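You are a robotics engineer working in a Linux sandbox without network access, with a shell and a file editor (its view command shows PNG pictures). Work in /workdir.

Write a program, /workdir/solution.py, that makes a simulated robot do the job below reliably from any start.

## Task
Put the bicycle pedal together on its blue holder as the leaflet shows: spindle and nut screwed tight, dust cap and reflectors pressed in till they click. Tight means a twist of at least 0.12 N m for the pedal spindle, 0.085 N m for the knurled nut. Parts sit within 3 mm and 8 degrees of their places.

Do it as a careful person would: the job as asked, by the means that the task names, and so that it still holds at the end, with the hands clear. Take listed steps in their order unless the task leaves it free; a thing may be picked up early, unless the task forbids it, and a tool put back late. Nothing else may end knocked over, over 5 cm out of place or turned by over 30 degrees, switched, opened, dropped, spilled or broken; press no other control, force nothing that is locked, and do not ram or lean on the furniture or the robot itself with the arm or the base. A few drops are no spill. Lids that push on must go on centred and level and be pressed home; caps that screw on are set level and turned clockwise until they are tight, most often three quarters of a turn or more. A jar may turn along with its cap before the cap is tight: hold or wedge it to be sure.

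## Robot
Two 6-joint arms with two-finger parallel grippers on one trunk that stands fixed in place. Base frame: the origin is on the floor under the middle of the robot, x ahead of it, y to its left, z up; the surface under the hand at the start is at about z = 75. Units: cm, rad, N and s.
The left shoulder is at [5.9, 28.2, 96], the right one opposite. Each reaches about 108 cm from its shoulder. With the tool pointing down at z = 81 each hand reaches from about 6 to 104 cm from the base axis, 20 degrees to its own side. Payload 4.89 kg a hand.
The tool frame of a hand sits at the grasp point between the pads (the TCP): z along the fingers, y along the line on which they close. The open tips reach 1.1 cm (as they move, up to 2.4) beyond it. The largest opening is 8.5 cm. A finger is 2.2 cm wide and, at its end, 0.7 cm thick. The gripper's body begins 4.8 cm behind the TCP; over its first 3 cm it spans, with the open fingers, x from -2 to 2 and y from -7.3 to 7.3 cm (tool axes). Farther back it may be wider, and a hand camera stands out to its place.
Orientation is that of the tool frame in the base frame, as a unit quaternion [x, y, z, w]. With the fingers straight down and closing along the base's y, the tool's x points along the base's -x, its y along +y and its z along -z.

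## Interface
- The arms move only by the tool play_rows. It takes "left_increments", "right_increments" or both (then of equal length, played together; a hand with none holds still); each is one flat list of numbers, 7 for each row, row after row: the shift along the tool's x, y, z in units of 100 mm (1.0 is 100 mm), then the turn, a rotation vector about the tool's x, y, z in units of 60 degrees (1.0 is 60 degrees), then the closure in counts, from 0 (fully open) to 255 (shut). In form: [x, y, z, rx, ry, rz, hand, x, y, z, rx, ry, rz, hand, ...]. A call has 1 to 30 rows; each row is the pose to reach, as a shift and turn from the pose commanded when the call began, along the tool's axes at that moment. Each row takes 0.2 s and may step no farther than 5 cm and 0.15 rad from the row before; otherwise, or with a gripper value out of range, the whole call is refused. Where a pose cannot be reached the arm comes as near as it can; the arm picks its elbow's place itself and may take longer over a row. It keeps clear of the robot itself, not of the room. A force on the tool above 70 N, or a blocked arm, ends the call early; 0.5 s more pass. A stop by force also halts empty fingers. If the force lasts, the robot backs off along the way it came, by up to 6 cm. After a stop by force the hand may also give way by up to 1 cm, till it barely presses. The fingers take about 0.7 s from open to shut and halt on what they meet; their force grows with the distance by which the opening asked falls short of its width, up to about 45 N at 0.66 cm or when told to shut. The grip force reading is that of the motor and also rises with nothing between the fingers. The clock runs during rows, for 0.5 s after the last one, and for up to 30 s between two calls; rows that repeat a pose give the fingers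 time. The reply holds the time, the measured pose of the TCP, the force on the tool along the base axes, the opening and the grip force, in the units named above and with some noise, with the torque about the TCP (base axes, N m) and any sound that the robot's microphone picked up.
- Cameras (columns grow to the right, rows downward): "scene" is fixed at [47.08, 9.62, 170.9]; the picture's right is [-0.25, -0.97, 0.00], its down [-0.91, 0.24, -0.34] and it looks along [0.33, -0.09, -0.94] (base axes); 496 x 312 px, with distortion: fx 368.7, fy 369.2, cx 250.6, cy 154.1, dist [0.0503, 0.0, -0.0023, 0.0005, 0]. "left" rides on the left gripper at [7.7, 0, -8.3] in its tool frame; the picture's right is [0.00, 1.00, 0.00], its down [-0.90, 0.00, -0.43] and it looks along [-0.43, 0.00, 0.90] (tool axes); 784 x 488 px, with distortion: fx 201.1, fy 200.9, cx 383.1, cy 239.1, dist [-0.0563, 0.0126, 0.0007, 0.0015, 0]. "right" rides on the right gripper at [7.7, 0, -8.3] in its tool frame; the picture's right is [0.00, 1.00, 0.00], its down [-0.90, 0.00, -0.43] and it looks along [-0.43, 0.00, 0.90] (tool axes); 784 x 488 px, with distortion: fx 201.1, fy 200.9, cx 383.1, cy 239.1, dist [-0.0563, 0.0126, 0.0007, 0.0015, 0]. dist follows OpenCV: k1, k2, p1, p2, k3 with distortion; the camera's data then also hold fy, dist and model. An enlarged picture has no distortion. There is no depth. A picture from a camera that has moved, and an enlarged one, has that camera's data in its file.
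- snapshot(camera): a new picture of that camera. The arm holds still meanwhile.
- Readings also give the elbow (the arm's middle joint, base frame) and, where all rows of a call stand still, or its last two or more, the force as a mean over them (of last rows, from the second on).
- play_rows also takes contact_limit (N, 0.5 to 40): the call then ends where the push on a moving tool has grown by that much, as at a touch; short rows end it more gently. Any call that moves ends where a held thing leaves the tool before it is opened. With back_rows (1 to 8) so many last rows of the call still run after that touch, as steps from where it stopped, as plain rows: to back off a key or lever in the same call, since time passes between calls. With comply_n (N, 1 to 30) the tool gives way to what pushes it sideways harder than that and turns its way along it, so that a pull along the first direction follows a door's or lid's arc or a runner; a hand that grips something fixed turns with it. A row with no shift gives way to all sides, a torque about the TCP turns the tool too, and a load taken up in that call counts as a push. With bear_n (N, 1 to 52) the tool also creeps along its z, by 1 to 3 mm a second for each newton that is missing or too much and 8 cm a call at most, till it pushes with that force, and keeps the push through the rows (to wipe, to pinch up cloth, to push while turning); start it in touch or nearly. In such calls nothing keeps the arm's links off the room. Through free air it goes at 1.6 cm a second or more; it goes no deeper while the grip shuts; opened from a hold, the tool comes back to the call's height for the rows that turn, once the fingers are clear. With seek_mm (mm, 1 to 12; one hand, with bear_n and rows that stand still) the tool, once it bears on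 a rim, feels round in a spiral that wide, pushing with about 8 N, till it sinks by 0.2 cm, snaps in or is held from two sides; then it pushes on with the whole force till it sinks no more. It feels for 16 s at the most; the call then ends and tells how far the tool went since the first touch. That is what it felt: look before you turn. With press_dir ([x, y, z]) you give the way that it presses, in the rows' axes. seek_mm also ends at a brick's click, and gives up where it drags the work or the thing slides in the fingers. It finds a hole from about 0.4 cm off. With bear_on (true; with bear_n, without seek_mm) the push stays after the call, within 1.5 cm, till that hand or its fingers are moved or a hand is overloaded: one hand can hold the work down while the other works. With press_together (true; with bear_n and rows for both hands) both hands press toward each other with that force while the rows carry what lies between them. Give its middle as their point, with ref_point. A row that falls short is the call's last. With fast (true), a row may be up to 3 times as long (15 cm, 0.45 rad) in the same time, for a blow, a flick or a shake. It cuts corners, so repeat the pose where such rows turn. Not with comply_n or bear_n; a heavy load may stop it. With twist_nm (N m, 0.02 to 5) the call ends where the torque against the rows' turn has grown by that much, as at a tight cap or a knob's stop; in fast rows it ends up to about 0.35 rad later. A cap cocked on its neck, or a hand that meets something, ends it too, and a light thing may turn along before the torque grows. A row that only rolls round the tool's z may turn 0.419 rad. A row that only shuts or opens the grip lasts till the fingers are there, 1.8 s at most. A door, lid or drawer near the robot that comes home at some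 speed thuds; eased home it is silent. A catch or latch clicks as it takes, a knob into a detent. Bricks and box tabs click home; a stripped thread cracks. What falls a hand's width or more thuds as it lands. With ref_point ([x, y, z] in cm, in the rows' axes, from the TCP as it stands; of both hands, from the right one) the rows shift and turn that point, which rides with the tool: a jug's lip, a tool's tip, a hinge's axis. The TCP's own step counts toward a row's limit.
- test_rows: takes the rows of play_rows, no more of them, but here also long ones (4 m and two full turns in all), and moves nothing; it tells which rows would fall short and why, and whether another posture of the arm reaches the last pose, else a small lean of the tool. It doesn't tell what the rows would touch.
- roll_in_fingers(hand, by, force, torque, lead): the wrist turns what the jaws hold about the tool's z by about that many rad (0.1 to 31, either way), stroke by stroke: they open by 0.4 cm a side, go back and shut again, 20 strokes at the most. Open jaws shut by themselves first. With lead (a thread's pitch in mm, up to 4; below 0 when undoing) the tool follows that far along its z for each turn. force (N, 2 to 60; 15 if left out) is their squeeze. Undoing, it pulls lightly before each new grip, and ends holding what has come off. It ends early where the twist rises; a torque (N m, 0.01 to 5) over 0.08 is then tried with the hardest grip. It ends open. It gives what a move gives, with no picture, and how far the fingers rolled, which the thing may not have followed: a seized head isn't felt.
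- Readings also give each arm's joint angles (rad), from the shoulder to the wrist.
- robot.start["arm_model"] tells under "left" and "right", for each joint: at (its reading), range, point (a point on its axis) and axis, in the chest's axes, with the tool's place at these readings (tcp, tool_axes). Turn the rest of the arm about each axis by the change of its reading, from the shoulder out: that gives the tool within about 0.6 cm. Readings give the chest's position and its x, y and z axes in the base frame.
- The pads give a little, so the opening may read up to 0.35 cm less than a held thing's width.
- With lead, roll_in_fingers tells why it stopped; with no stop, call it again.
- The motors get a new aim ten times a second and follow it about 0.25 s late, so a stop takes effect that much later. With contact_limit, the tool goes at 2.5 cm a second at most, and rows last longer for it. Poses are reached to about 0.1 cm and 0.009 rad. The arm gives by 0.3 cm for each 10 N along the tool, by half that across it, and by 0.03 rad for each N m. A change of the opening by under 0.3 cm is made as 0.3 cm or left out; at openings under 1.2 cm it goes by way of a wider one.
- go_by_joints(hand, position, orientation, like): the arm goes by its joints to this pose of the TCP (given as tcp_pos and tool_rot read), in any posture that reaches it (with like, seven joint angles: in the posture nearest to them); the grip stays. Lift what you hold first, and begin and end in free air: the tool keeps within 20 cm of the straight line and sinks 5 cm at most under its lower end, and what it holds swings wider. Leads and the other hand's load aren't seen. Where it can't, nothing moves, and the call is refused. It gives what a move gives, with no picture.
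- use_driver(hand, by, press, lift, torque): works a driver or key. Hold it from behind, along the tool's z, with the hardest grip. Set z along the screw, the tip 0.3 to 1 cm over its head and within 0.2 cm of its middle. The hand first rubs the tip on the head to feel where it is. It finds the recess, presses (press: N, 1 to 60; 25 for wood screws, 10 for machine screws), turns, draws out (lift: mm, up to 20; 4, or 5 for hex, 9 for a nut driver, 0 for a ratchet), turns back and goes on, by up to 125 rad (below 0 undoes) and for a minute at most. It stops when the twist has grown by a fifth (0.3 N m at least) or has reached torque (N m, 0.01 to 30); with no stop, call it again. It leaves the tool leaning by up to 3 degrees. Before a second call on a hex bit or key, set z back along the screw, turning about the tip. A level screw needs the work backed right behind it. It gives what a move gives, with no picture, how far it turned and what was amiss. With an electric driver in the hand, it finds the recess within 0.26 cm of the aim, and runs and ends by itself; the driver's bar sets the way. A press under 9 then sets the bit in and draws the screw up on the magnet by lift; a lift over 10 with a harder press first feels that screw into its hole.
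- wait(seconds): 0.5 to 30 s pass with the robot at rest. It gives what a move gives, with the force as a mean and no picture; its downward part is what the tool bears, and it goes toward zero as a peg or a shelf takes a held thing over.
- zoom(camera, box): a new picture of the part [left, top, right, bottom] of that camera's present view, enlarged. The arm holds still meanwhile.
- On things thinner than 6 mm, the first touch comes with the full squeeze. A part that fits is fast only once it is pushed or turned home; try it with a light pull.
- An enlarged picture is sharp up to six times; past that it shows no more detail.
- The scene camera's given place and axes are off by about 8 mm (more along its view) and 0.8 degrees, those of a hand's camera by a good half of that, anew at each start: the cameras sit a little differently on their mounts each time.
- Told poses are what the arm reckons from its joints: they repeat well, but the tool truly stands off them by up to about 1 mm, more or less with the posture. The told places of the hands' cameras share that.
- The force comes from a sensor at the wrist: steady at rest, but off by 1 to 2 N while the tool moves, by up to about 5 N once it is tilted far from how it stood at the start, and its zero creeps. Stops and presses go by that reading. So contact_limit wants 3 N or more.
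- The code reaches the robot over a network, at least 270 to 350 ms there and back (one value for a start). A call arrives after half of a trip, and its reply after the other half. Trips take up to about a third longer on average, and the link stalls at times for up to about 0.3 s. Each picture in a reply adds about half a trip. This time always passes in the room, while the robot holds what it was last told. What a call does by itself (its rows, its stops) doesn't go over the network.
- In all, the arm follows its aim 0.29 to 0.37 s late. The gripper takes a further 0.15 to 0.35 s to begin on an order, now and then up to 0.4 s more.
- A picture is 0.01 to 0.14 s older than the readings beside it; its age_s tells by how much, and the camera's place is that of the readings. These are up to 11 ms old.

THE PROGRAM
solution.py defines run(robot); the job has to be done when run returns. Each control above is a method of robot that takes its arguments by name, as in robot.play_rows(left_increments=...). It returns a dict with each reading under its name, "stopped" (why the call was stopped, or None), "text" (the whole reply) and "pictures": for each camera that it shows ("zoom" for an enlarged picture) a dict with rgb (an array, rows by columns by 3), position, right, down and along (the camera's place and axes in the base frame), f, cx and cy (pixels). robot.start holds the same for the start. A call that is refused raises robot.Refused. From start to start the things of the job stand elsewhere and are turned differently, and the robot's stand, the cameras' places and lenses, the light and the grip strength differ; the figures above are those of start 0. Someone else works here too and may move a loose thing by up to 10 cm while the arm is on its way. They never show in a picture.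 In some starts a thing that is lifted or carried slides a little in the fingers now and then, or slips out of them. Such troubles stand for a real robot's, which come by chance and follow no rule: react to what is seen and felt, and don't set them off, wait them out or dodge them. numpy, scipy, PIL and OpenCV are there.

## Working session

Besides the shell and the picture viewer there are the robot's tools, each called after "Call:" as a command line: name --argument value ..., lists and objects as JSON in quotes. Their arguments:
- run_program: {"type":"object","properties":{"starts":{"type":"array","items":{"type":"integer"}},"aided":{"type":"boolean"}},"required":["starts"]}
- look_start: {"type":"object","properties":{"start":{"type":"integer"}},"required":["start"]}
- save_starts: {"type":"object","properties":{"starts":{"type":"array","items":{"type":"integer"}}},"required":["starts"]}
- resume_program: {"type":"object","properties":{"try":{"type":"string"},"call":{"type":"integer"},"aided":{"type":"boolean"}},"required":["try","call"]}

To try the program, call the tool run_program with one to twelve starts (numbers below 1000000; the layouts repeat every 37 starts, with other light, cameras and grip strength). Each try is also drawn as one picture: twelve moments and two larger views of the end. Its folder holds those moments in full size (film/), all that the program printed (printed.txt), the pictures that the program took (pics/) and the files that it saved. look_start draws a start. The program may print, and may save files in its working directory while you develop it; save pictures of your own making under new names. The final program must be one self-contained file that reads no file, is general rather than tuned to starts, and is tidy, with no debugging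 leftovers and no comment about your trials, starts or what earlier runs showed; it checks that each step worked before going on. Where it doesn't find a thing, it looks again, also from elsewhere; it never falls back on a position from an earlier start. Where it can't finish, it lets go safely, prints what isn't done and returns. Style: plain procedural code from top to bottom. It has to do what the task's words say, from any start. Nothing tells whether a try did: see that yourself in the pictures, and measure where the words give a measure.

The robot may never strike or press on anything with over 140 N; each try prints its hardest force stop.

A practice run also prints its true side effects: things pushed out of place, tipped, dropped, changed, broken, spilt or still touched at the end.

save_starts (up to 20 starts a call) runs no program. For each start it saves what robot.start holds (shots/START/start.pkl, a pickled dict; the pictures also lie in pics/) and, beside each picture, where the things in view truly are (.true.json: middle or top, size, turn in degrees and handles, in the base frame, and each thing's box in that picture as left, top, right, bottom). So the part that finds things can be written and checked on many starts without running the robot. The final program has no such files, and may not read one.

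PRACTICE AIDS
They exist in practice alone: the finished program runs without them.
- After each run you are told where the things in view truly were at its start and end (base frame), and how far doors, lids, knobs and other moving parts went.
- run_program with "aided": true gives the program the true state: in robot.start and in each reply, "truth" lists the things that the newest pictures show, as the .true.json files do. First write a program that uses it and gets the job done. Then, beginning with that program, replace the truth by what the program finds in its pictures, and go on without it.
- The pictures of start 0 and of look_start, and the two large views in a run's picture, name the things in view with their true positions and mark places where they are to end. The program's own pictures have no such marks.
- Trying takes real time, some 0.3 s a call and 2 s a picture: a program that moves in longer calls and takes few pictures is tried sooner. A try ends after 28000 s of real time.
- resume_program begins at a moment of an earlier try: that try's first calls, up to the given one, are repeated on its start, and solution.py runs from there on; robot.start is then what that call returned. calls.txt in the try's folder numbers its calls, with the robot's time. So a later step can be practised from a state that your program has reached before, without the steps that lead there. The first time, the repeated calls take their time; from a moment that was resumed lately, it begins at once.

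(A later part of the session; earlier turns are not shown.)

Call:
run_program --starts '[2,3,4,5,8,9,10,11,12,13,14,15]' --aided true

```text
start 2: the program ran to its end; ended at 93 s after 40 calls; force stops 0; side effects: none; picture: runs/022_start2/film.png
truly, at the start (base frame, cm): seal ring middle [78.0, 26.0, 77.4], turned -90.0 degrees; large bearing middle [87.0, 33.0, 77.4], turned -90.0 degrees; spacer sleeve middle [96.1, 0.6, 78.7], turned 126.0 degrees; pedal body middle [99.9, -12.2, 79.2], turned 108.0 degrees; small bearing middle [78.0, -9.0, 77.4], turned -90.0 degrees; pedal spindle middle [87.0, 19.0, 82.0], turned -90.0 degrees; knurled nut middle [78.0, -17.0, 77.2], turned -90.0 degrees; dust cap middle [72.1, 4.4, 77.2], turned -85.0 degrees; pedal reflector middle [87.5, -26.0, 79.1], turned -90.0 degrees; pedal reflector middle [92.5, -26.0, 79.1], turned -90.0 degrees; pedal holder middle [84.0, 4.0, 78.0], turned -90.0 degrees
truly, at the end (base frame, cm): seal ring middle [78.0, 26.0, 77.4], turned -90.0 degrees; large bearing middle [87.0, 33.0, 77.4], turned -90.0 degrees; spacer sleeve middle [96.1, 0.6, 78.7], turned 126.0 degrees; pedal body middle [99.9, -12.2, 79.2], turned 108.0 degrees; small bearing middle [78.0, -9.0, 77.4], turned -90.0 degrees; pedal spindle middle [87.0, 19.0, 82.0], turned -90.0 degrees; knurled nut middle [78.0, -17.0, 77.2], turned -90.0 degrees; dust cap middle [72.1, 4.4, 77.2], turned -85.0 degrees; pedal reflector middle [87.5, -26.0, 79.1], turned -90.0 degrees; pedal reflector middle [92.5, -26.0, 79.1], turned -90.0 degrees
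The pedal is assembled.

start 3: the program ran to its end; ended at 98 s after 42 calls; force stops 0; side effects: none; picture: runs/022_start3/film.png
truly, at the start (base frame, cm): seal ring middle [78.0, 26.0, 77.4], turned -90.0 degrees; large bearing middle [87.0, 33.0, 77.4], turned -90.0 degrees; spacer sleeve middle [94.1, 1.2, 78.7], turned 174.0 degrees; pedal body middle [99.2, 8.5, 79.2], turned 67.0 degrees; small bearing middle [78.0, -9.0, 77.4], turned -90.0 degrees; pedal spindle middle [87.0, 19.0, 82.0], turned -90.0 degrees; knurled nut middle [78.0, -17.0, 77.2], turned -90.0 degrees; dust cap middle [73.5, -29.4, 77.2], turned -33.0 degrees; pedal reflector middle [87.5, -26.0, 79.1], turned -90.0 degrees; pedal reflector middle [92.5, -26.0, 79.1], turned -90.0 degrees; pedal holder middle [84.0, 4.0, 78.0], turned -90.0 degrees; pedal project board middle [84.0, 4.0, 76.7], turned -90.0 degrees
truly, at the end (base frame, cm): seal ring middle [78.0, 26.0, 77.4], turned -90.0 degrees; large bearing middle [87.0, 33.0, 77.4], turned -90.0 degrees; spacer sleeve middle [94.1, 1.2, 78.7], turned 174.0 degrees; pedal body middle [99.2, 8.5, 79.2], turned 67.0 degrees; small bearing middle [78.0, -9.0, 77.4], turned -90.0 degrees; pedal spindle middle [87.0, 19.0, 82.0], turned -90.0 degrees; knurled nut middle [78.0, -17.0, 77.2], turned -90.0 degrees; dust cap middle [73.5, -29.4, 77.2], turned -33.0 degrees; pedal reflector middle [87.5, -26.0, 79.1], turned -90.0 degrees; pedal reflector middle [92.5, -26.0, 79.1], turned -90.0 degrees
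The pedal is assembled.

start 4: the program ran to its end; ended at 132 s after 60 calls; force stops 0; side effects: none; picture: runs/022_start4/film.png
truly, at the start (base frame, cm): seal ring middle [78.0, 26.0, 77.4], turned -90.0 degrees; large bearing middle [87.0, 33.0, 77.4], turned -90.0 degrees; spacer sleeve middle [92.8, 18.9, 78.7], turned 153.0 degrees; pedal body middle [96.1, -0.7, 79.2], turned -30.0 degrees; small bearing middle [78.0, -9.0, 77.4], turned -90.0 degrees; pedal spindle middle [87.0, 19.0, 82.0], turned -90.0 degrees; knurled nut middle [78.0, -17.0, 77.2], turned -90.0 degrees; dust cap middle [73.5, 1.0, 77.2], turned -106.0 degrees; pedal reflector middle [87.5, -26.0, 79.1], turned -90.0 degrees; pedal reflector middle [92.5, -26.0, 79.1], turned -90.0 degrees; pedal holder middle [84.0, 4.0, 78.0], turned -90.0 degrees; pedal project board middle [84.0, 4.0, 76.7], turned -90.0 degrees
truly, at the end (base frame, cm): seal ring middle [78.0, 26.0, 77.4], turned -90.0 degrees; large bearing middle [87.0, 33.0, 77.4], turned -90.0 degrees; spacer sleeve middle [92.8, 18.9, 78.7], turned 153.0 degrees; pedal body middle [96.1, -0.7, 79.2], turned -30.0 degrees; small bearing middle [78.0, -9.0, 77.4], turned -90.0 degrees; pedal spindle middle [87.0, 19.0, 82.0], turned -90.0 degrees; knurled nut middle [78.0, -17.0, 77.2], turned -90.0 degrees; dust cap middle [73.5, 1.0, 77.2], turned -106.0 degrees; pedal reflector middle [87.5, -26.0, 79.1], turned -90.0 degrees; pedal reflector middle [92.5, -26.0, 79.1], turned -90.0 degrees
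The pedal is assembled.

start 5: the program ran to its end; ended at 141 s after 62 calls; force stops 0; side effects: none; picture: runs/022_start5/film.png
truly, at the start (base frame, cm): seal ring middle [78.0, 31.0, 77.4], turned -90.0 degrees; large bearing middle [87.0, 38.0, 77.4], turned -90.0 degrees; spacer sleeve middle [94.5, 8.6, 78.7], turned 35.0 degrees; pedal body middle [92.9, -3.0, 79.2], turned -20.0 degrees; small bearing middle [78.0, -4.0, 77.4], turned -90.0 degrees; pedal spindle middle [87.0, 24.0, 82.0], turned -90.0 degrees; knurled nut middle [78.0, -12.0, 77.2], turned -90.0 degrees; dust cap middle [69.2, -16.7, 77.2], turned 97.0 degrees; pedal reflector middle [87.5, -21.0, 79.1], turned -90.0 degrees; pedal reflector middle [92.5, -21.0, 79.1], turned -90.0 degrees; pedal holder middle [84.0, 9.0, 78.0], turned -90.0 degrees; pedal project board middle [84.0, 9.0, 76.7], turned -90.0 degrees
truly, at the end (base frame, cm): seal ring middle [78.0, 31.0, 77.4], turned -90.0 degrees; large bearing middle [87.0, 38.0, 77.4], turned -90.0 degrees; spacer sleeve middle [94.5, 8.6, 78.7], turned 35.0 degrees; pedal body middle [92.9, -3.0, 79.2], turned -20.0 degrees; small bearing middle [78.0, -4.0, 77.4], turned -90.0 degrees; pedal spindle middle [87.0, 24.0, 82.0], turned -90.0 degrees; knurled nut middle [78.0, -12.0, 77.2], turned -90.0 degrees; dust cap middle [69.2, -16.7, 77.2], turned 97.0 degrees; pedal reflector middle [87.5, -21.0, 79.1], turned -90.0 degrees; pedal reflector middle [92.5, -21.0, 79.1], turned -90.0 degrees
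The pedal is assembled.

start 8: the program ran to its end; ended at 100 s after 42 calls; force stops 0; side effects: none; picture: runs/022_start8/film.png
truly, at the start (base frame, cm): seal ring middle [78.0, 26.0, 77.4], turned -90.0 degrees; large bearing middle [87.0, 33.0, 77.4], turned -90.0 degrees; spacer sleeve middle [89.1, 22.7, 78.7], turned 171.0 degrees; pedal body middle [92.0, -0.4, 79.2], turned -86.0 degrees; small bearing middle [78.0, -9.0, 77.4], turned -90.0 degrees; pedal spindle middle [87.0, 19.0, 82.0], turned -90.0 degrees; knurled nut middle [78.0, -17.0, 77.2], turned -90.0 degrees; dust cap middle [68.2, -24.8, 77.2], turned -41.0 degrees; pedal reflector middle [87.5, -26.0, 79.1], turned -90.0 degrees; pedal reflector middle [92.5, -26.0, 79.1], turned -90.0 degrees
truly, at the end (base frame, cm): seal ring middle [78.0, 26.0, 77.4], turned -90.0 degrees; large bearing middle [87.0, 33.0, 77.4], turned -90.0 degrees; spacer sleeve middle [89.1, 22.7, 78.7], turned 171.0 degrees; pedal body middle [92.0, -0.4, 79.2], turned -86.0 degrees; small bearing middle [78.0, -9.0, 77.4], turned -90.0 degrees; pedal spindle middle [87.0, 19.0, 82.0], turned -90.0 degrees; knurled nut middle [78.0, -17.0, 77.2], turned -90.0 degrees; dust cap middle [68.2, -24.8, 77.2], turned -41.0 degrees; pedal reflector middle [87.5, -26.0, 79.1], turned -90.0 degrees; pedal reflector middle [92.5, -26.0, 79.1], turned -90.0 degrees
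The pedal is assembled.

start 9: the program ran to its end; ended at 100 s after 42 calls; force stops 0; side effects: none; picture: runs/022_start9/film.png
truly, at the start (base frame, cm): seal ring middle [78.0, 26.0, 77.4], turned -90.0 degrees; large bearing middle [87.0, 33.0, 77.4], turned -90.0 degrees; spacer sleeve middle [83.7, 25.2, 78.7], turned 54.0 degrees; pedal body middle [92.7, -14.0, 79.2], turned 126.0 degrees; small bearing middle [78.0, -9.0, 77.4], turned -90.0 degrees; pedal spindle middle [87.0, 19.0, 82.0], turned -90.0 degrees; knurled nut middle [78.0, -17.0, 77.2], turned -90.0 degrees; dust cap middle [69.2, -27.5, 77.2], turned -60.0 degrees; pedal reflector middle [87.5, -26.0, 79.1], turned -90.0 degrees; pedal reflector middle [92.5, -26.0, 79.1], turned -90.0 degrees
truly, at the end (base frame, cm): seal ring middle [78.0, 26.0, 77.4], turned -90.0 degrees; large bearing middle [87.0, 33.0, 77.4], turned -90.0 degrees; spacer sleeve middle [83.7, 25.2, 78.7], turned 54.0 degrees; pedal body middle [92.7, -14.0, 79.2], turned 126.0 degrees; small bearing middle [78.0, -9.0, 77.4], turned -90.0 degrees; pedal spindle middle [87.0, 19.0, 82.0], turned -90.0 degrees; knurled nut middle [78.0, -17.0, 77.2], turned -90.0 degrees; dust cap middle [69.2, -27.5, 77.2], turned -60.0 degrees; pedal reflector middle [87.5, -26.0, 79.1], turned -90.0 degrees; pedal reflector middle [92.5, -26.0, 79.1], turned -90.0 degrees
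The pedal is assembled.

start 10: the program ran to its end; ended at 96 s after 42 calls; force stops 0; side effects: none; picture: runs/022_start10/film.png
truly, at the start (base frame, cm): seal ring middle [78.0, 26.0, 77.4], turned -90.0 degrees; large bearing middle [87.0, 33.0, 77.4], turned -90.0 degrees; spacer sleeve middle [99.3, 21.0, 78.7], turned -180.0 degrees; pedal body middle [95.1, 11.2, 79.2], turned -151.0 degrees; small bearing middle [78.0, -9.0, 77.4], turned -90.0 degrees; pedal spindle middle [87.0, 19.0, 82.0], turned -90.0 degrees; knurled nut middle [78.0, -17.0, 77.2], turned -90.0 degrees; dust cap middle [68.3, 3.8, 77.2], turned -88.0 degrees; pedal reflector middle [87.5, -26.0, 79.1], turned -90.0 degrees; pedal reflector middle [92.5, -26.0, 79.1], turned -90.0 degrees; pedal holder middle [84.0, 4.0, 78.0], turned -90.0 degrees; pedal project board middle [84.0, 4.0, 76.7], turned -90.0 degrees
truly, at the end (base frame, cm): seal ring middle [78.0, 26.0, 77.4], turned -90.0 degrees; large bearing middle [87.0, 33.0, 77.4], turned -90.0 degrees; spacer sleeve middle [99.3, 21.0, 78.7], turned -180.0 degrees; pedal body middle [95.1, 11.2, 79.2], turned -151.0 degrees; small bearing middle [78.0, -9.0, 77.4], turned -90.0 degrees; pedal spindle middle [87.0, 19.0, 82.0], turned -90.0 degrees; knurled nut middle [78.0, -17.0, 77.2], turned -90.0 degrees; dust cap middle [68.3, 3.8, 77.2], turned -88.0 degrees; pedal reflector middle [87.5, -26.0, 79.1], turned -90.0 degrees; pedal reflector middle [92.5, -26.0, 79.1], turned -90.0 degrees
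The pedal is assembled.

start 11: the program ran to its end; ended at 95 s after 44 calls; force stops 0; side effects: none; picture: runs/022_start11/film.png
truly, at the start (base frame, cm): seal ring middle [78.0, 21.0, 77.4], turned -90.0 degrees; large bearing middle [87.0, 28.0, 77.4], turned -90.0 degrees; spacer sleeve middle [97.7, -10.2, 78.7], turned -68.0 degrees; pedal body middle [89.5, -22.8, 79.2], turned 31.0 degrees; small bearing middle [78.0, -14.0, 77.4], turned -90.0 degrees; pedal spindle middle [87.0, 14.0, 82.0], turned -90.0 degrees; knurled nut middle [78.0, -22.0, 77.2], turned -90.0 degrees; dust cap middle [76.7, -37.7, 77.2], turned -129.0 degrees; pedal reflector middle [87.5, -31.0, 79.1], turned -90.0 degrees; pedal reflector middle [92.5, -31.0, 79.1], turned -90.0 degrees; pedal holder middle [84.0, -1.0, 78.0], turned -90.0 degrees; pedal project board middle [84.0, -1.0, 76.7], turned -90.0 degrees
truly, at the end (base frame, cm): seal ring middle [78.0, 21.0, 77.4], turned -90.0 degrees; large bearing middle [87.0, 28.0, 77.4], turned -90.0 degrees; spacer sleeve middle [97.7, -10.2, 78.7], turned -68.0 degrees; pedal body middle [89.5, -22.8, 79.2], turned 31.0 degrees; small bearing middle [78.0, -14.0, 77.4], turned -90.0 degrees; pedal spindle middle [87.0, 14.0, 82.0], turned -90.0 degrees; knurled nut middle [78.0, -22.0, 77.2], turned -90.0 degrees; dust cap middle [76.7, -37.7, 77.2], turned -129.0 degrees; pedal reflector middle [87.5, -31.0, 79.1], turned -90.0 degrees; pedal reflector middle [92.5, -31.0, 79.1], turned -90.0 degrees
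The pedal is assembled.

start 12: the program ran to its end; ended at 104 s after 42 calls; force stops 0; side effects: none; picture: runs/022_start12/film.png
truly, at the start (base frame, cm): seal ring middle [78.0, 26.0, 77.4], turned -90.0 degrees; large bearing middle [87.0, 33.0, 77.4], turned -90.0 degrees; spacer sleeve middle [99.1, 5.2, 78.7], turned -53.0 degrees; pedal body middle [84.8, -4.8, 79.2], turned 180.0 degrees; small bearing middle [78.0, -9.0, 77.4], turned -90.0 degrees; pedal spindle middle [87.0, 19.0, 82.0], turned -90.0 degrees; knurled nut middle [78.0, -17.0, 77.2], turned -90.0 degrees; dust cap middle [76.5, -30.2, 77.2], turned 175.0 degrees; pedal reflector middle [87.5, -26.0, 79.1], turned -90.0 degrees; pedal reflector middle [92.5, -26.0, 79.1], turned -90.0 degrees; pedal holder middle [84.0, 4.0, 78.0], turned -90.0 degrees; pedal project board middle [84.0, 4.0, 76.7], turned -90.0 degrees
truly, at the end (base frame, cm): seal ring middle [78.0, 26.0, 77.4], turned -90.0 degrees; large bearing middle [87.0, 33.0, 77.4], turned -90.0 degrees; spacer sleeve middle [99.1, 5.2, 78.7], turned -53.0 degrees; pedal body middle [84.8, -4.8, 79.2], turned 180.0 degrees; small bearing middle [78.0, -9.0, 77.4], turned -90.0 degrees; pedal spindle middle [87.0, 19.0, 82.0], turned -90.0 degrees; knurled nut middle [78.0, -17.0, 77.2], turned -90.0 degrees; dust cap middle [76.5, -30.2, 77.2], turned 175.0 degrees; pedal reflector middle [87.5, -26.0, 79.1], turned -90.0 degrees; pedal reflector middle [92.5, -26.0, 79.1], turned -90.0 degrees
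The pedal is assembled.

start 13: the program ran to its end; ended at 106 s after 42 calls; force stops 0; side effects: none; picture: runs/022_start13/film.png
truly, at the start (base frame, cm): seal ring middle [78.0, 21.0, 77.4], turned -90.0 degrees; large bearing middle [87.0, 28.0, 77.4], turned -90.0 degrees; spacer sleeve middle [90.6, 6.1, 78.7], turned -89.0 degrees; pedal body middle [95.3, -15.4, 79.2], turned -151.0 degrees; small bearing middle [78.0, -14.0, 77.4], turned -90.0 degrees; pedal spindle middle [87.0, 14.0, 82.0], turned -90.0 degrees; knurled nut middle [78.0, -22.0, 77.2], turned -90.0 degrees; dust cap middle [70.2, -14.4, 77.2], turned 44.0 degrees; pedal reflector middle [87.5, -31.0, 79.1], turned -90.0 degrees; pedal reflector middle [92.5, -31.0, 79.1], turned -90.0 degrees
truly, at the end (base frame, cm): seal ring middle [78.0, 21.0, 77.4], turned -90.0 degrees; large bearing middle [87.0, 28.0, 77.4], turned -90.0 degrees; spacer sleeve middle [90.6, 6.1, 78.7], turned -89.0 degrees; pedal body middle [95.3, -15.4, 79.2], turned -151.0 degrees; small bearing middle [78.0, -14.0, 77.4], turned -90.0 degrees; pedal spindle middle [87.0, 14.0, 82.0], turned -90.0 degrees; knurled nut middle [78.0, -22.0, 77.2], turned -90.0 degrees; dust cap middle [70.2, -14.4, 77.2], turned 44.0 degrees; pedal reflector middle [87.5, -31.0, 79.1], turned -90.0 degrees; pedal reflector middle [92.5, -31.0, 79.1], turned -90.0 degrees
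The pedal is assembled.

start 14: the program ran to its end; ended at 132 s after 58 calls; force stops 0; side effects: none; picture: runs/022_start14/film.png
truly, at the start (base frame, cm): seal ring middle [78.0, 26.0, 77.4], turned -90.0 degrees; large bearing middle [87.0, 33.0, 77.4], turned -90.0 degrees; spacer sleeve middle [99.2, 21.0, 78.7], turned 102.0 degrees; pedal body middle [98.6, -3.8, 79.2], turned -56.0 degrees; small bearing middle [78.0, -9.0, 77.4], turned -90.0 degrees; pedal spindle middle [87.0, 19.0, 82.0], turned -90.0 degrees; knurled nut middle [78.0, -17.0, 77.2], turned -90.0 degrees; dust cap middle [73.1, -5.3, 77.2], turned -168.0 degrees; pedal reflector middle [87.5, -26.0, 79.1], turned -90.0 degrees; pedal reflector middle [92.5, -26.0, 79.1], turned -90.0 degrees
truly, at the end (base frame, cm): seal ring middle [78.0, 26.0, 77.4], turned -90.0 degrees; large bearing middle [87.0, 33.0, 77.4], turned -90.0 degrees; spacer sleeve middle [99.2, 21.0, 78.7], turned 102.0 degrees; pedal body middle [98.6, -3.8, 79.2], turned -56.0 degrees; small bearing middle [78.0, -9.0, 77.4], turned -90.0 degrees; pedal spindle middle [87.0, 19.0, 82.0], turned -90.0 degrees; knurled nut middle [78.0, -17.0, 77.2], turned -90.0 degrees; dust cap middle [73.1, -5.3, 77.2], turned -168.0 degrees; pedal reflector middle [87.5, -26.0, 79.1], turned -90.0 degrees; pedal reflector middle [92.5, -26.0, 79.1], turned -90.0 degrees
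The pedal is assembled.

start 15: the program ran to its end; ended at 92 s after 40 calls; force stops 0; side effects: none; picture: runs/022_start15/film.png
truly, at the start (base frame, cm): seal ring middle [78.0, 31.0, 77.4], turned -90.0 degrees; large bearing middle [87.0, 38.0, 77.4], turned -90.0 degrees; spacer sleeve middle [88.8, 30.8, 78.7], turned 160.0 degrees; pedal body middle [85.3, -3.7, 79.2], turned -83.0 degrees; small bearing middle [78.0, -4.0, 77.4], turned -90.0 degrees; pedal spindle middle [87.0, 24.0, 82.0], turned -90.0 degrees; knurled nut middle [78.0, -12.0, 77.2], turned -90.0 degrees; dust cap middle [74.1, -2.9, 77.2], turned -14.0 degrees; pedal reflector middle [87.5, -21.0, 79.1], turned -90.0 degrees; pedal reflector middle [92.5, -21.0, 79.1], turned -90.0 degrees; pedal holder middle [84.0, 9.0, 78.0], turned -90.0 degrees
truly, at the end (base frame, cm): seal ring middle [78.0, 31.0, 77.4], turned -90.0 degrees; large bearing middle [87.0, 38.0, 77.4], turned -90.0 degrees; spacer sleeve middle [88.8, 30.8, 78.7], turned 160.0 degrees; pedal body middle [85.3, -3.7, 79.2], turned -83.0 degrees; small bearing middle [78.0, -4.0, 77.4], turned -90.0 degrees; pedal spindle middle [87.0, 24.0, 82.0], turned -90.0 degrees; knurled nut middle [78.0, -12.0, 77.2], turned -90.0 degrees; dust cap middle [74.1, -2.9, 77.2], turned -14.0 degrees; pedal reflector middle [87.5, -21.0, 79.1], turned -90.0 degrees; pedal reflector middle [92.5, -21.0, 79.1], turned -90.0 degrees
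The pedal is assembled.
```

```bash
cd /workdir; ls; ls runs | tail -20; wc -l src/*; cat build.sh
```

```text
__pycache__
build.sh
dev
dims.py
mont.py
off.py
pics
pk.py
ref021.pkl
runs
shots
solution.py
src
start0
t1.py
t2.py
t3.py
t4.py
t5.py
t6.py
t7.py
t8.py
tab.py
vw.py
019_start0
020_start0
020_start19
020_start6
021_start0
021_start1
021_start19
021_start6
022_start10
022_start11
022_start12
022_start13
022_start14
022_start15
022_start2
022_start3
022_start4
022_start5
022_start8
022_start9
  218 src/a_base.py
  245 src/b_plan.py
  355 src/c_vision.py
   51 src/d_move.py
  203 src/e_sight.py
  421 src/f_steps.py
   62 src/x_truth.py
    1 src/z_survey.py
 1556 total
#!/bin/bash
cd /workdir/src
F="a_base.py b_plan.py c_vision.py d_move.py e_sight.py f_steps.py"
case $1 in
 dev) cat $F x_truth.py $2 > ../solution.py;;
 final) cat $F | grep -v '#DEV$' > ../solution.py;;
esac
python3 -m py_compile ../solution.py && wc -l ../solution.py
```

```bash
cd /workdir; cat src/a_base.py src/b_plan.py
```

```text
"""Puts the bicycle pedal together on its blue holder. Units: cm, N, N m and degrees."""
import cv2
import numpy as np
from scipy.ndimage import map_coordinates
from scipy.optimize import least_squares
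from scipy.spatial.transform import Rotation


# ---------------------------------------------------------------- the kit

def prism(corners, z0, z1, colour):
    return {'corners': np.array(corners, float), 'z': (z0, z1), 'colour': colour}


def block(x0, x1, y0, y1, z0, z1, colour):
    (x0, x1), (y0, y1) = sorted((x0, x1)), sorted((y0, y1))
    return prism([(x0, y0), (x1, y0), (x1, y1), (x0, y1)], z0, z1, colour)


def polygon(radius, sides):
    angles = np.arange(sides) * 2 * np.pi / sides
    return radius * np.c_[np.cos(angles), np.sin(angles)]


def tube(radius, bore, z0, z1, colour):
    return dict(prism(polygon(radius, 16), z0, z1, colour), radius=radius, bore=bore)


def blunt(piece):
    """A piece whose own edges are of no use in pictures."""
    return dict(piece, blunt=True)


def body_shape():
    shape = [tube(1.385, 1.0, 0, 6.1, 'black')]
    for s in (-1, 1):
        shape += [block(1.2 * s, 3.8 * s, -0.775, 0.775, 0.39, 1.19, 'black'),
                  block(1.2 * s, 3.8 * s, -0.775, 0.775, 4.91, 5.72, 'black'),
                  block(3.8 * s, 4.1 * s, -1.14, 1.14, 0.3, 5.78, 'steel'),
                  block(4.1 * s, 4.92 * s, 0.87, 1.14, 0.3, 4.81, 'steel'),
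                  block(4.1 * s, 4.92 * s, -1.14, -0.87, 0.3, 4.81, 'steel'),
                  block(4.1 * s, 4.92 * s, -0.87, 0.87, 0.3, 0.8, 'steel')]
    return shape


# Each shape stands on the origin of its own frame, with z up.
SHAPE = {
    'holder': [blunt(block(-3.97, 3.97, -5.47, 5.47, 0, 1.88, 'blue')), block(-3.97, 3.97, -5.47, 5.47, 1.88, 1.93, 'blue'),
               blunt(tube(1.7, 0.65, 1.9, 3.58, 'blue')), tube(1.705, 0, 3.58, 3.6, 'steel')],
    'spindle': [blunt(tube(0.7, 0, 0, 1.2, 'steel')), prism(polygon(1.13, 6), 1.19, 2.37, 'black'),
                tube(0.6, 0, 2.38, 3.4, 'steel'), tube(0.395, 0, 3.41, 9.2, 'steel'),
                tube(0.385, 0, 9.21, 10.22, 'grey'), tube(0.305, 0, 10.23, 10.45, 'grey')],
    'seal': [tube(1.129, 0.66, 0.01, 0.38, 'red')],
    'large bearing': [blunt(tube(1.1, 0.62, 0, 0.78, 'steel')), tube(0.991, 0.76, 0.79, 0.8, 'blue')],
    'sleeve': [tube(0.682, 0.43, 0.03, 4.96, 'yellow')],
    'body': body_shape(),
    'small bearing': [blunt(tube(0.9, 0.42, 0, 0.78, 'steel')), tube(0.786, 0.563, 0.79, 0.8, 'yellow')],
    'nut': [blunt(tube(0.82, 0.42, 0, 0.85, 'steel')), tube(0.81, 0.426, 0.86, 0.87, 'grey')],
    'cap': [tube(1.28, 0, 0, 1.71, 'black'), tube(1.09, 0, 1.72, 1.97, 'black')],
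    'reflector': [block(-0.29, 0.29, -0.8, 0.8, 0, 1.35, 'orange'), block(-0.29, 0.29, -0.8, 0.8, 1.35, 4.98, 'orange')],
}
# The pegs and blocks that hold some parts clear of the board, in those parts' frames.
STAND = {
    'spindle': [block(-2, 2, -2, 2, -0.6, 1.18, 'steel')],
    'seal': [tube(0.85, 0, -1.0, -0.01, 'steel'), tube(0.58, 0, 0, 0.5, 'steel')],
    'large bearing': [tube(0.85, 0, -0.8, -0.01, 'steel'), tube(0.52, 0, 0, 0.7, 'steel')],
    'small bearing': [tube(0.62, 0, -0.8, -0.01, 'steel'), tube(0.33, 0, 0, 0.7, 'steel')],
    'nut': [tube(0.62, 0, -0.6, -0.01, 'steel'), tube(0.33, 0, 0, 0.6, 'steel')],
    'reflector': [block(-1.1, 1.1, -2.5, 2.5, -0.4, 1.34, 'steel')],
}
WIDTH = {'spindle': 0.8, 'seal': 2.3, 'large bearing': 2.2, 'sleeve': 1.4, 'body': 2.8,
         'small bearing': 1.8, 'nut': 1.7, 'cap': 2.6, 'reflector': 0.6}
# Height of each part's foot above the holder's foot once it is home.
SEAT = {'spindle': 2.4, 'seal': 4.8, 'large bearing': 5.2, 'sleeve': 6.0, 'body': 5.3,
        'small bearing': 10.95, 'nut': 11.85, 'cap': 11.4, 'reflector': 6.1}
BOSS_TOP, SPINDLE_TOP, SLOT_OUT, PITCH = 3.6, 12.9, 4.45, 0.125
TABLE, BOARD = 75.0, np.array([16.5, 41.0, 1.2])
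UP = np.array([0.0, 0.0, 1.0])

S = {}


class Trouble(Exception):
    """The job cannot go on."""


def kind(name):
    return name.rstrip(' 12')


def height(name):
    return max(piece['z'][1] for piece in SHAPE[kind(name)])


def spin(degrees, axis=UP):
    return Rotation.from_rotvec(np.radians(degrees) * np.asarray(axis, float)).as_matrix()


def heading(vector):
    return np.degrees(np.arctan2(vector[1], vector[0]))


def wrap(degrees, period=360):
    return (degrees + period / 2) % period - period / 2


def corners_of(piece):
    return np.array([[x, y, z] for x, y in piece['corners'] for z in piece['z']])


# ---------------------------------------------------------------- moving the arms

SIDE = {'left': 1, 'right': -1}


def call(control, **arguments):
    reply = getattr(S['robot'], control)(**arguments)
    if 'left_tcp_pos' in reply:
        S['reply'] = reply
    log_call(control, arguments, reply)  #DEV
    return reply


def tool_axes(az, tilt):
    """Fingers down, leaning by tilt towards the heading az; they close along a level line."""
    a, t = np.radians(az), np.radians(tilt)
    ca, sa, ct, st = np.cos(a), np.sin(a), np.cos(t), np.sin(t)
    return np.array([[-ca * ct, -sa, ca * st], [-sa * ct, ca, sa * st], [-st, 0, -ct]])


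def pose(hand):
    reply = S['reply']
    return np.array(reply[hand + '_tcp_pos'], float), Rotation.from_quat(reply[hand + '_tool_rot']).as_matrix()


def angles(hand):
    R = pose(hand)[1]
    return wrap(heading(R[:, 1]) - 90), np.degrees(np.arctan2(-R[2, 0], -R[2, 2]))


def opening(hand):
    return S['reply'][hand + '_grip_width']


def play(hand, rows, **options):
    """Plays rows of (shift in cm, rotation vector in rad), both in the tool's axes."""
    closure = float(np.clip(255 * (1 - S['gap'][hand] / 8.5), 0, 255))
    flat = [float(v) for shift, turn in rows for v in (*np.divide(shift, 10), *np.multiply(turn, 3 / np.pi), closure)]
    return call('play_rows', **{hand + '_increments': flat}, **options)


def jaws(hand, gap, rows=1):
    S['gap'][hand] = gap
    return play(hand, [(np.zeros(3), np.zeros(3))] * rows)


def go(hand, point, az, tilt, spot=(0, 0, 0), step=4.0, **options):
    """Takes a spot of the tool along a straight line to a point; True if nothing stopped it."""
    while True:
        p0, R0 = pose(hand)
        az0, tilt0 = angles(hand)
        start = p0 + R0 @ spot
        way = np.asarray(point) - start
        swing = np.hypot(az - az0, tilt - tilt0)
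        count = int(max(1, np.ceil((np.linalg.norm(way) + np.radians(swing) * np.linalg.norm(spot)) / step),
                        np.ceil(swing / 7)))
        askew = Rotation.from_matrix(tool_axes(az0, tilt0).T @ R0).as_rotvec()
        count = max(count, int(np.ceil(np.linalg.norm(askew) / 0.02)))
        rows = []
        for share in np.arange(1, min(count, 24) + 1) / count:
            R = tool_axes(az0 + share * (az - az0), tilt0 + share * (tilt - tilt0))
            R = R @ Rotation.from_rotvec((1 - share) * askew).as_matrix()
            rows.append((R0.T @ (start + share * way - R @ spot - p0), Rotation.from_matrix(R0.T @ R).as_rotvec()))
        reply = play(hand, rows, **options)
        if S['held'] is None and 'left the tool' in (reply['stopped'] or ''):
            continue
        if reply['stopped'] or 'out of reach' in reply['text']:
            return False
        if count <= 24:
            return True


def shift(hand, way, step=3.0, **options):
    """Shifts the tool without turning it; True if nothing stopped it."""
    way = pose(hand)[1].T @ way
    count = int(np.clip(np.ceil(np.linalg.norm(way) / step), 1, 30))
    return not play(hand, [(way * i / count, np.zeros(3)) for i in range(1, count + 1)], **options)['stopped']


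def rise(hand, z):
    """Straight up to z. After a push the arm first has to unbend, so this may take two goes."""
    for _ in range(3):
        if z - pose(hand)[0][2] > 0.3:
            shift(hand, UP * (z - pose(hand)[0][2]))


def bear(hand, force, rows=8, **options):
    down = [float(v) for v in pose(hand)[1].T @ -UP]
    return play(hand, [(np.zeros(3), np.zeros(3))] * rows, bear_n=force, press_dir=down, **options)


def turn(hand, centre, degrees, lead=0.0, rest=0, step=20, **options):
    """Turns the tool about the upright line through centre; it rises by lead for each turn to the left."""
    p, R = pose(hand)
    axis = R.T @ UP
    count = int(np.ceil(abs(degrees) / (step if axis[2] < -0.9999 else min(step, 8))))
    rows = [(axis * lead * a / 360, axis * np.radians(a)) for a in np.arange(1, count + 1) * degrees / count]
    if 'bear_n' in options:
        options['press_dir'] = [float(v) for v in -axis]
    point = [float(v) for v in R.T @ ([centre[0], centre[1], p[2]] - p)]
    return play(hand, (rows + rows[-1:] * rest)[:30], ref_point=point, **options)


def twist_on(hand, centre):
    """The twist that the hand feels about the upright line through centre."""
    arm = (pose(hand)[0] - centre) / 100
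    force = S['reply'][hand + '_force']
    return S['reply'][hand + '_moment'][2] + arm[0] * force[1] - arm[1] * force[0]


# ---------------------------------------------------------------- reach and room

CELL = 0.25
AZIMUTHS = np.arange(-150, 151, 10.0)
TILTS = (0, 3, 6, 10, 15, 20, 25, 30, 35, 40, 45, 50)


def slack(hand, p, R):
    """How much further the arm could stretch in this pose; below 0 it is out of reach."""
    wrist = p - 24.2 * R[:, 2] - [6, 42 * SIDE[hand], 96]
    swing = np.arctan2(wrist[1], wrist[0]) + SIDE[hand] * np.arcsin(13.4 / max(np.hypot(*wrist[:2]), 14))
    across = np.array([-np.sin(swing), np.cos(swing), 0])
    link = np.cross(R[:, 2], across)
    if np.linalg.norm(link) < 0.4:
        return -9.0
    link /= np.linalg.norm(link)
    if abs(np.arctan2(link @ R[:, 1], -link @ R[:, 0])) > 2.95:
        return -9.0
    wrist -= 10 * link
    return 80.8 - np.linalg.norm(wrist - across * (wrist @ across))


def tip_reach(gap):
    """How far the fingertips reach beyond the TCP at this opening."""
    return np.sqrt(5.7 ** 2 - (gap / 2 - 0.6) ** 2) - 3.3


def gripper_shape(gap):
    y, tip = gap / 2, tip_reach(gap)
    shape = [block(-2, 2, -3.8, 3.8, -7.8, -4.8, 'robot'), block(-3.8, 3.8, -3.8, 3.8, -18, -7.8, 'robot'),
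             block(-5.4, -3.2, -1.6, 1.6, -12.3, -8.2, 'robot')]
    for s in (-1, 1):
        shape += [block(-1.1, 1.1, y * s, (y + 0.72) * s, tip - 3.75, tip, 'robot'),
                  block(-0.9, 0.9, (y + 0.7) * s, (y + 1.3) * s, tip - 4.7, tip - 0.65, 'robot'),
                  block(-1.8, 1.8, y * s, min(y + 3.6, 7.3) * s, tip - 6.2, tip - 4.3, 'robot'),
                  block(-1.8, 1.8, y * s, min(y + 4.9, 7.3) * s, -5.5, tip - 6.2, 'robot'),
                  block(-2, 2, 3 * s, 7.2 * s, -10, -5.5, 'robot')]
    return shape + [block(3.8, 10, -1.6, 1.6, -12, -8.2, 'robot')]


def gripper_points(gap):
    """Points all over the gripper and its camera, in the tool's frame."""
    key = round(gap, 1)
    if key not in S['hulls']:
        points = []
        for piece in gripper_shape(key):
            low, high = corners_of(piece).min(0), corners_of(piece).max(0)
            spacing = 0.5 if high[2] > 0 else 1.0
            ticks = [np.linspace(a, b, int(np.ceil((b - a) / spacing)) + 1) for a, b in zip(low, high)]
            grid = np.stack(np.meshgrid(*ticks), -1).reshape(-1, 3)
            points.append(grid[((grid == low) | (grid == high)).any(1)])
        S['hulls'][key] = np.vstack(points)
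    return S['hulls'][key]


def carrier(name):
    """The frame in which a fitted part keeps its place: the reflectors turn with the body."""
    return (S['holder'][0], placed('body')[1]) if kind(name) == 'reflector' else S['holder']


def placed(name):
    """Where a part is that has been fitted on the holder."""
    p, Q = carrier(name)
    offset, axes = S['fitted'][name]
    return p + Q @ offset, Q @ axes


def stand_of(name, p, Q):
    """The peg or block that a loose part rests on, if it does."""
    raised = Q[2, 2] > 0.9 and p[2] > S['holder'][0][2] + 0.22
    return [blunt(piece) for piece in STAND.get(kind(name), []) if raised]


def scenery(without=()):
    """Everything known on the board, as (shape, place, axes)."""
    things = S['fixtures'] + ([(SHAPE['holder'], *S['holder'])] if S['holder'] else [])
    things += [(SHAPE[kind(n)], *placed(n)) for n in S['fitted'] if n not in without]
    return things + [(SHAPE[kind(n)] + stand_of(n, *where), *where) for n, where in S['loose'].items() if n not in without]


def relief(without=()):
    """Height maps of the board and what stands on it, widened by a narrow and by a roomy margin."""
    p, Q = S['holder']
    origin = p[:2] - [45, 70]
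    cells = np.stack(np.meshgrid(np.arange(0, 90, CELL), np.arange(0, 140, CELL)), -1) + origin
    local = (cells - p[:2]) @ Q[:2, :2]
    heights = np.where((np.abs(local) < BOARD[:2]).all(-1), p[2], p[2] - BOARD[2])
    leaflet = np.minimum(p[2] + 2.2 * (local[..., 0] - 18.5), p[2] + 27)
    heights = np.maximum(heights, leaflet).astype(np.float32)
    for shape, place, axes in scenery(without):
        for piece in shape:
            corners = corners_of(piece) @ axes.T + place
            mask = np.zeros(heights.shape, np.uint8)
            cv2.fillConvexPoly(mask, cv2.convexHull(np.rint((corners[:, :2] - origin) / CELL).astype(np.int32)), 1)
            heights[mask > 0] = np.maximum(heights[mask > 0], corners[:, 2].max())
    discs = [cv2.getStructuringElement(cv2.MORPH_ELLIPSE, (n, n)) for n in (3, 9)]
    return origin, [cv2.dilate(heights, disc) for disc in discs]


def crowding(land, p, R, gap):
    """0 where the gripper can come straight down to this pose with room to spare, more if it is tight."""
    origin, (narrow, roomy) = land
    points = gripper_points(gap) @ R.T + p
    column, row = np.clip(np.rint((points[:, :2] - origin) / CELL).astype(int), 0, np.array(narrow.shape[::-1]) - 1).T
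    if (points[:, 2] - narrow[row, column]).min() < 0.1:
        return np.inf
    upper = gripper_points(gap)[:, 2] < -1.5
    return 12.0 * ((points[:, 2] - roomy[row, column] - 0.8 * upper).min() < 0.1)


def top_of_all(without=()):
    return max((corners_of(piece) @ Q[2] + p[2]).max() for shape, p, Q in scenery(without) for piece in shape)


def travel_height(R, hanging=0.0, without=()):
    """TCP height at which the gripper and what hangs from it pass over everything."""
    return top_of_all(without) + 1.2 + max(hanging, -(gripper_points(3.0) @ R[2]).min())


def pose_cost(hand, land, p, R, gap, z_high):
    """What it costs to come down from z_high to this pose; infinite if that cannot be done."""
    spare = min(slack(hand, p, R), slack(hand, np.r_[p[:2], max(z_high, p[2])], R) + 0.3)
    if spare < 0:
        return np.inf
    return 4 * max(0.0, 1.2 - spare) + crowding(land, p, R, gap)


def best_stance(point, spot, gap, tilts, azimuths=AZIMUTHS, without=(), hands=SIDE):
    """The hand and lean with which a spot of the tool is best brought to a point."""
    land, best = relief(without), (np.inf,)
    for tilt in tilts:
        z_high = travel_height(tool_axes(0, tilt))
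        for hand in hands:
            for az in azimuths:
                cost = abs(tilt - tilts[0]) + 0.02 * abs(az) + 2 * (hand != S['busy'])
                if cost < best[0]:
                    R = tool_axes(az, tilt)
                    cost += pose_cost(hand, land, point - R @ spot(tilt), R, gap, z_high)
                    best = min(best, (cost, hand, az, tilt), key=lambda option: option[0])
    return best[1:] if np.isfinite(best[0]) else None


# For each part: the height of the grasp above its foot, that point's place along the fingers,
# and the least lean with which the spindle's tip stays clear of the palm.
GRASP = {'spindle': (9.0, 0.9, 0), 'seal': (0.2, 1.9, 25), 'large bearing': (0.4, 1.9, 20), 'sleeve': (4.0, 1.2, 0),
         'body': (5.1, 1.4, 0), 'small bearing': (0.45, 2.0, 0), 'nut': (0.6, 2.0, 0), 'cap': (1.25, 1.8, 0),
         'reflector': (4.3, 1.8, 0)}
# Height of the foot at which the hand lets a part go, where that is above its seat.
LET_GO = {'spindle': 3.1, 'small bearing': 12.0, 'nut': 12.5, 'reflector': 7.8}


def goal_of(name):
    """Where a part belongs."""
    p, Q = S['holder']
    if kind(name) != 'reflector':
        return p + UP * SEAT[name], Q @ spin(90)
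    hub, Q = placed('body')
    return np.r_[hub[:2], p[2] + SEAT['reflector']] + Q[:, 0] * SLOT_OUT * S['slots'][0], Q


def arrival(hand, name, foot, axes, gap, land):
    """The best way, as (cost, az, tilt), to set a part on its place, given how it sits in the tool's frame."""
    tilt = np.degrees(np.arctan2(-axes[0, 2], -axes[2, 2]))
    if tilt < GRASP[kind(name)][2] - 4:
        return np.inf, 0, 0
    p, Q = goal_of(name)
    p[2] = S['holder'][0][2] + LET_GO.get(kind(name), SEAT[kind(name)])
    level = tool_axes(0, tilt)
    z_high = travel_height(level, -(level @ foot)[2], [name])
    ends = AZIMUTHS
    if kind(name) in ('body', 'reflector'):
        ends = wrap(heading(Q[:, 0]) - heading(level @ axes[:, 0]) + np.array([0, 180]))
    costs = {}
    for az in ends[np.abs(ends) <= 150]:
        R = tool_axes(az, tilt)
        costs[az] = pose_cost(hand, land, p - R @ foot, R, gap, z_high) + 0.02 * abs(az)
    if name in ('spindle', 'large bearing', 'small bearing', 'nut'):
        costs = {az: max(costs.get(az - a, np.inf) for a in range(0, 61, 10)) for az in costs}
    az = min(costs, key=costs.get)
    return costs[az], az, tilt


def tower_relief(name):
    """The height maps for fitting a part; what it is threaded onto or slid into is left out."""
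    close = {'nut': ['spindle', 'small bearing'], 'cap': ['spindle', 'nut'], 'small bearing': ['spindle'],
             'reflector': ['body']}
    return relief([name, *close.get(kind(name), S['fitted'])])


def grasps(name):
    """Ways to take a part, as (cost, az, tilt, point on the part, spot of the tool, open gap)."""
    p, Q = S['loose'][name]
    up, along, least_tilt = GRASP[kind(name)]
    if kind(name) == 'body':
        ways = [(0.2 * abs(a), heading(Q[:, 0]) + a + b) for a in range(-30, 31, 10) for b in (0, 180)]
    elif kind(name) == 'reflector':
        ways = [(0, heading(Q[:, 1]) + b) for b in (0, 180)]
    else:
        ways = [(0, az) for az in AZIMUTHS]
    return sorted(((cost + extra + tilt + 0.02 * abs(wrap(az)), wrap(az), tilt, p + Q[:, 2] * up, np.array([0, 0, along]),
                    WIDTH[kind(name)] + spare)
                   for tilt in TILTS if tilt >= least_tilt for cost, az in ways if abs(wrap(az)) <= 150
                   for extra, spare in ((0, 1.2), (8, 0.6))), key=lambda grasp: grasp[0])


def plan_carry(name):
    """Chooses the hand and the grasp with which a part can be taken and brought to its place."""
    p, Q = S['loose'][name]
    here, there = relief([name]), tower_relief(name)
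    best, arrivals = (np.inf, None), {}
    for cost, az, tilt, point, spot, gap in grasps(name):
        if cost >= best[0]:
            break
        R = tool_axes(az, tilt)
        tcp = point - R @ spot
        z_high = travel_height(R, tcp[2] - p[2], [name])
        for hand in SIDE:
            total = cost + 2 * (hand != S['busy']) + pose_cost(hand, here, tcp, R, gap, z_high)
            if total < best[0]:
                key = hand, tilt, gap, az if kind(name) in ('body', 'reflector') else 0
                if key not in arrivals:
                    arrivals[key] = arrival(hand, name, R.T @ (p - tcp), R.T @ Q, gap, there)[0]
                if total + arrivals[key] < best[0]:
                    best = total + arrivals[key], (hand, az, tilt, Q.T @ (point - p), spot, gap)
    return best[1]


def plan_strokes(point, spot, gap, tilts, without):
    """The hand, the lean and the widest sweep of headings for turning something about an upright line."""
    land, best = relief(without), (-np.inf, None)
    for hand in SIDE:
        for tilt in tilts:
            run = []
            for az in AZIMUTHS:
                R = tool_axes(az, tilt)
                p = point - R @ spot(tilt)
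                free = np.isfinite(pose_cost(hand, land, p, R, gap, p[2] + 2))
                run = run + [az] if free else []
                if len(run) > 3:
                    worth = min(len(run), 25) - 0.2 * tilt + 2 * (hand == S['busy'])
                    if worth > best[0]:
                        best = worth, (hand, tilt, run[-1], run[max(0, len(run) - 25)])
    return best[1]
```

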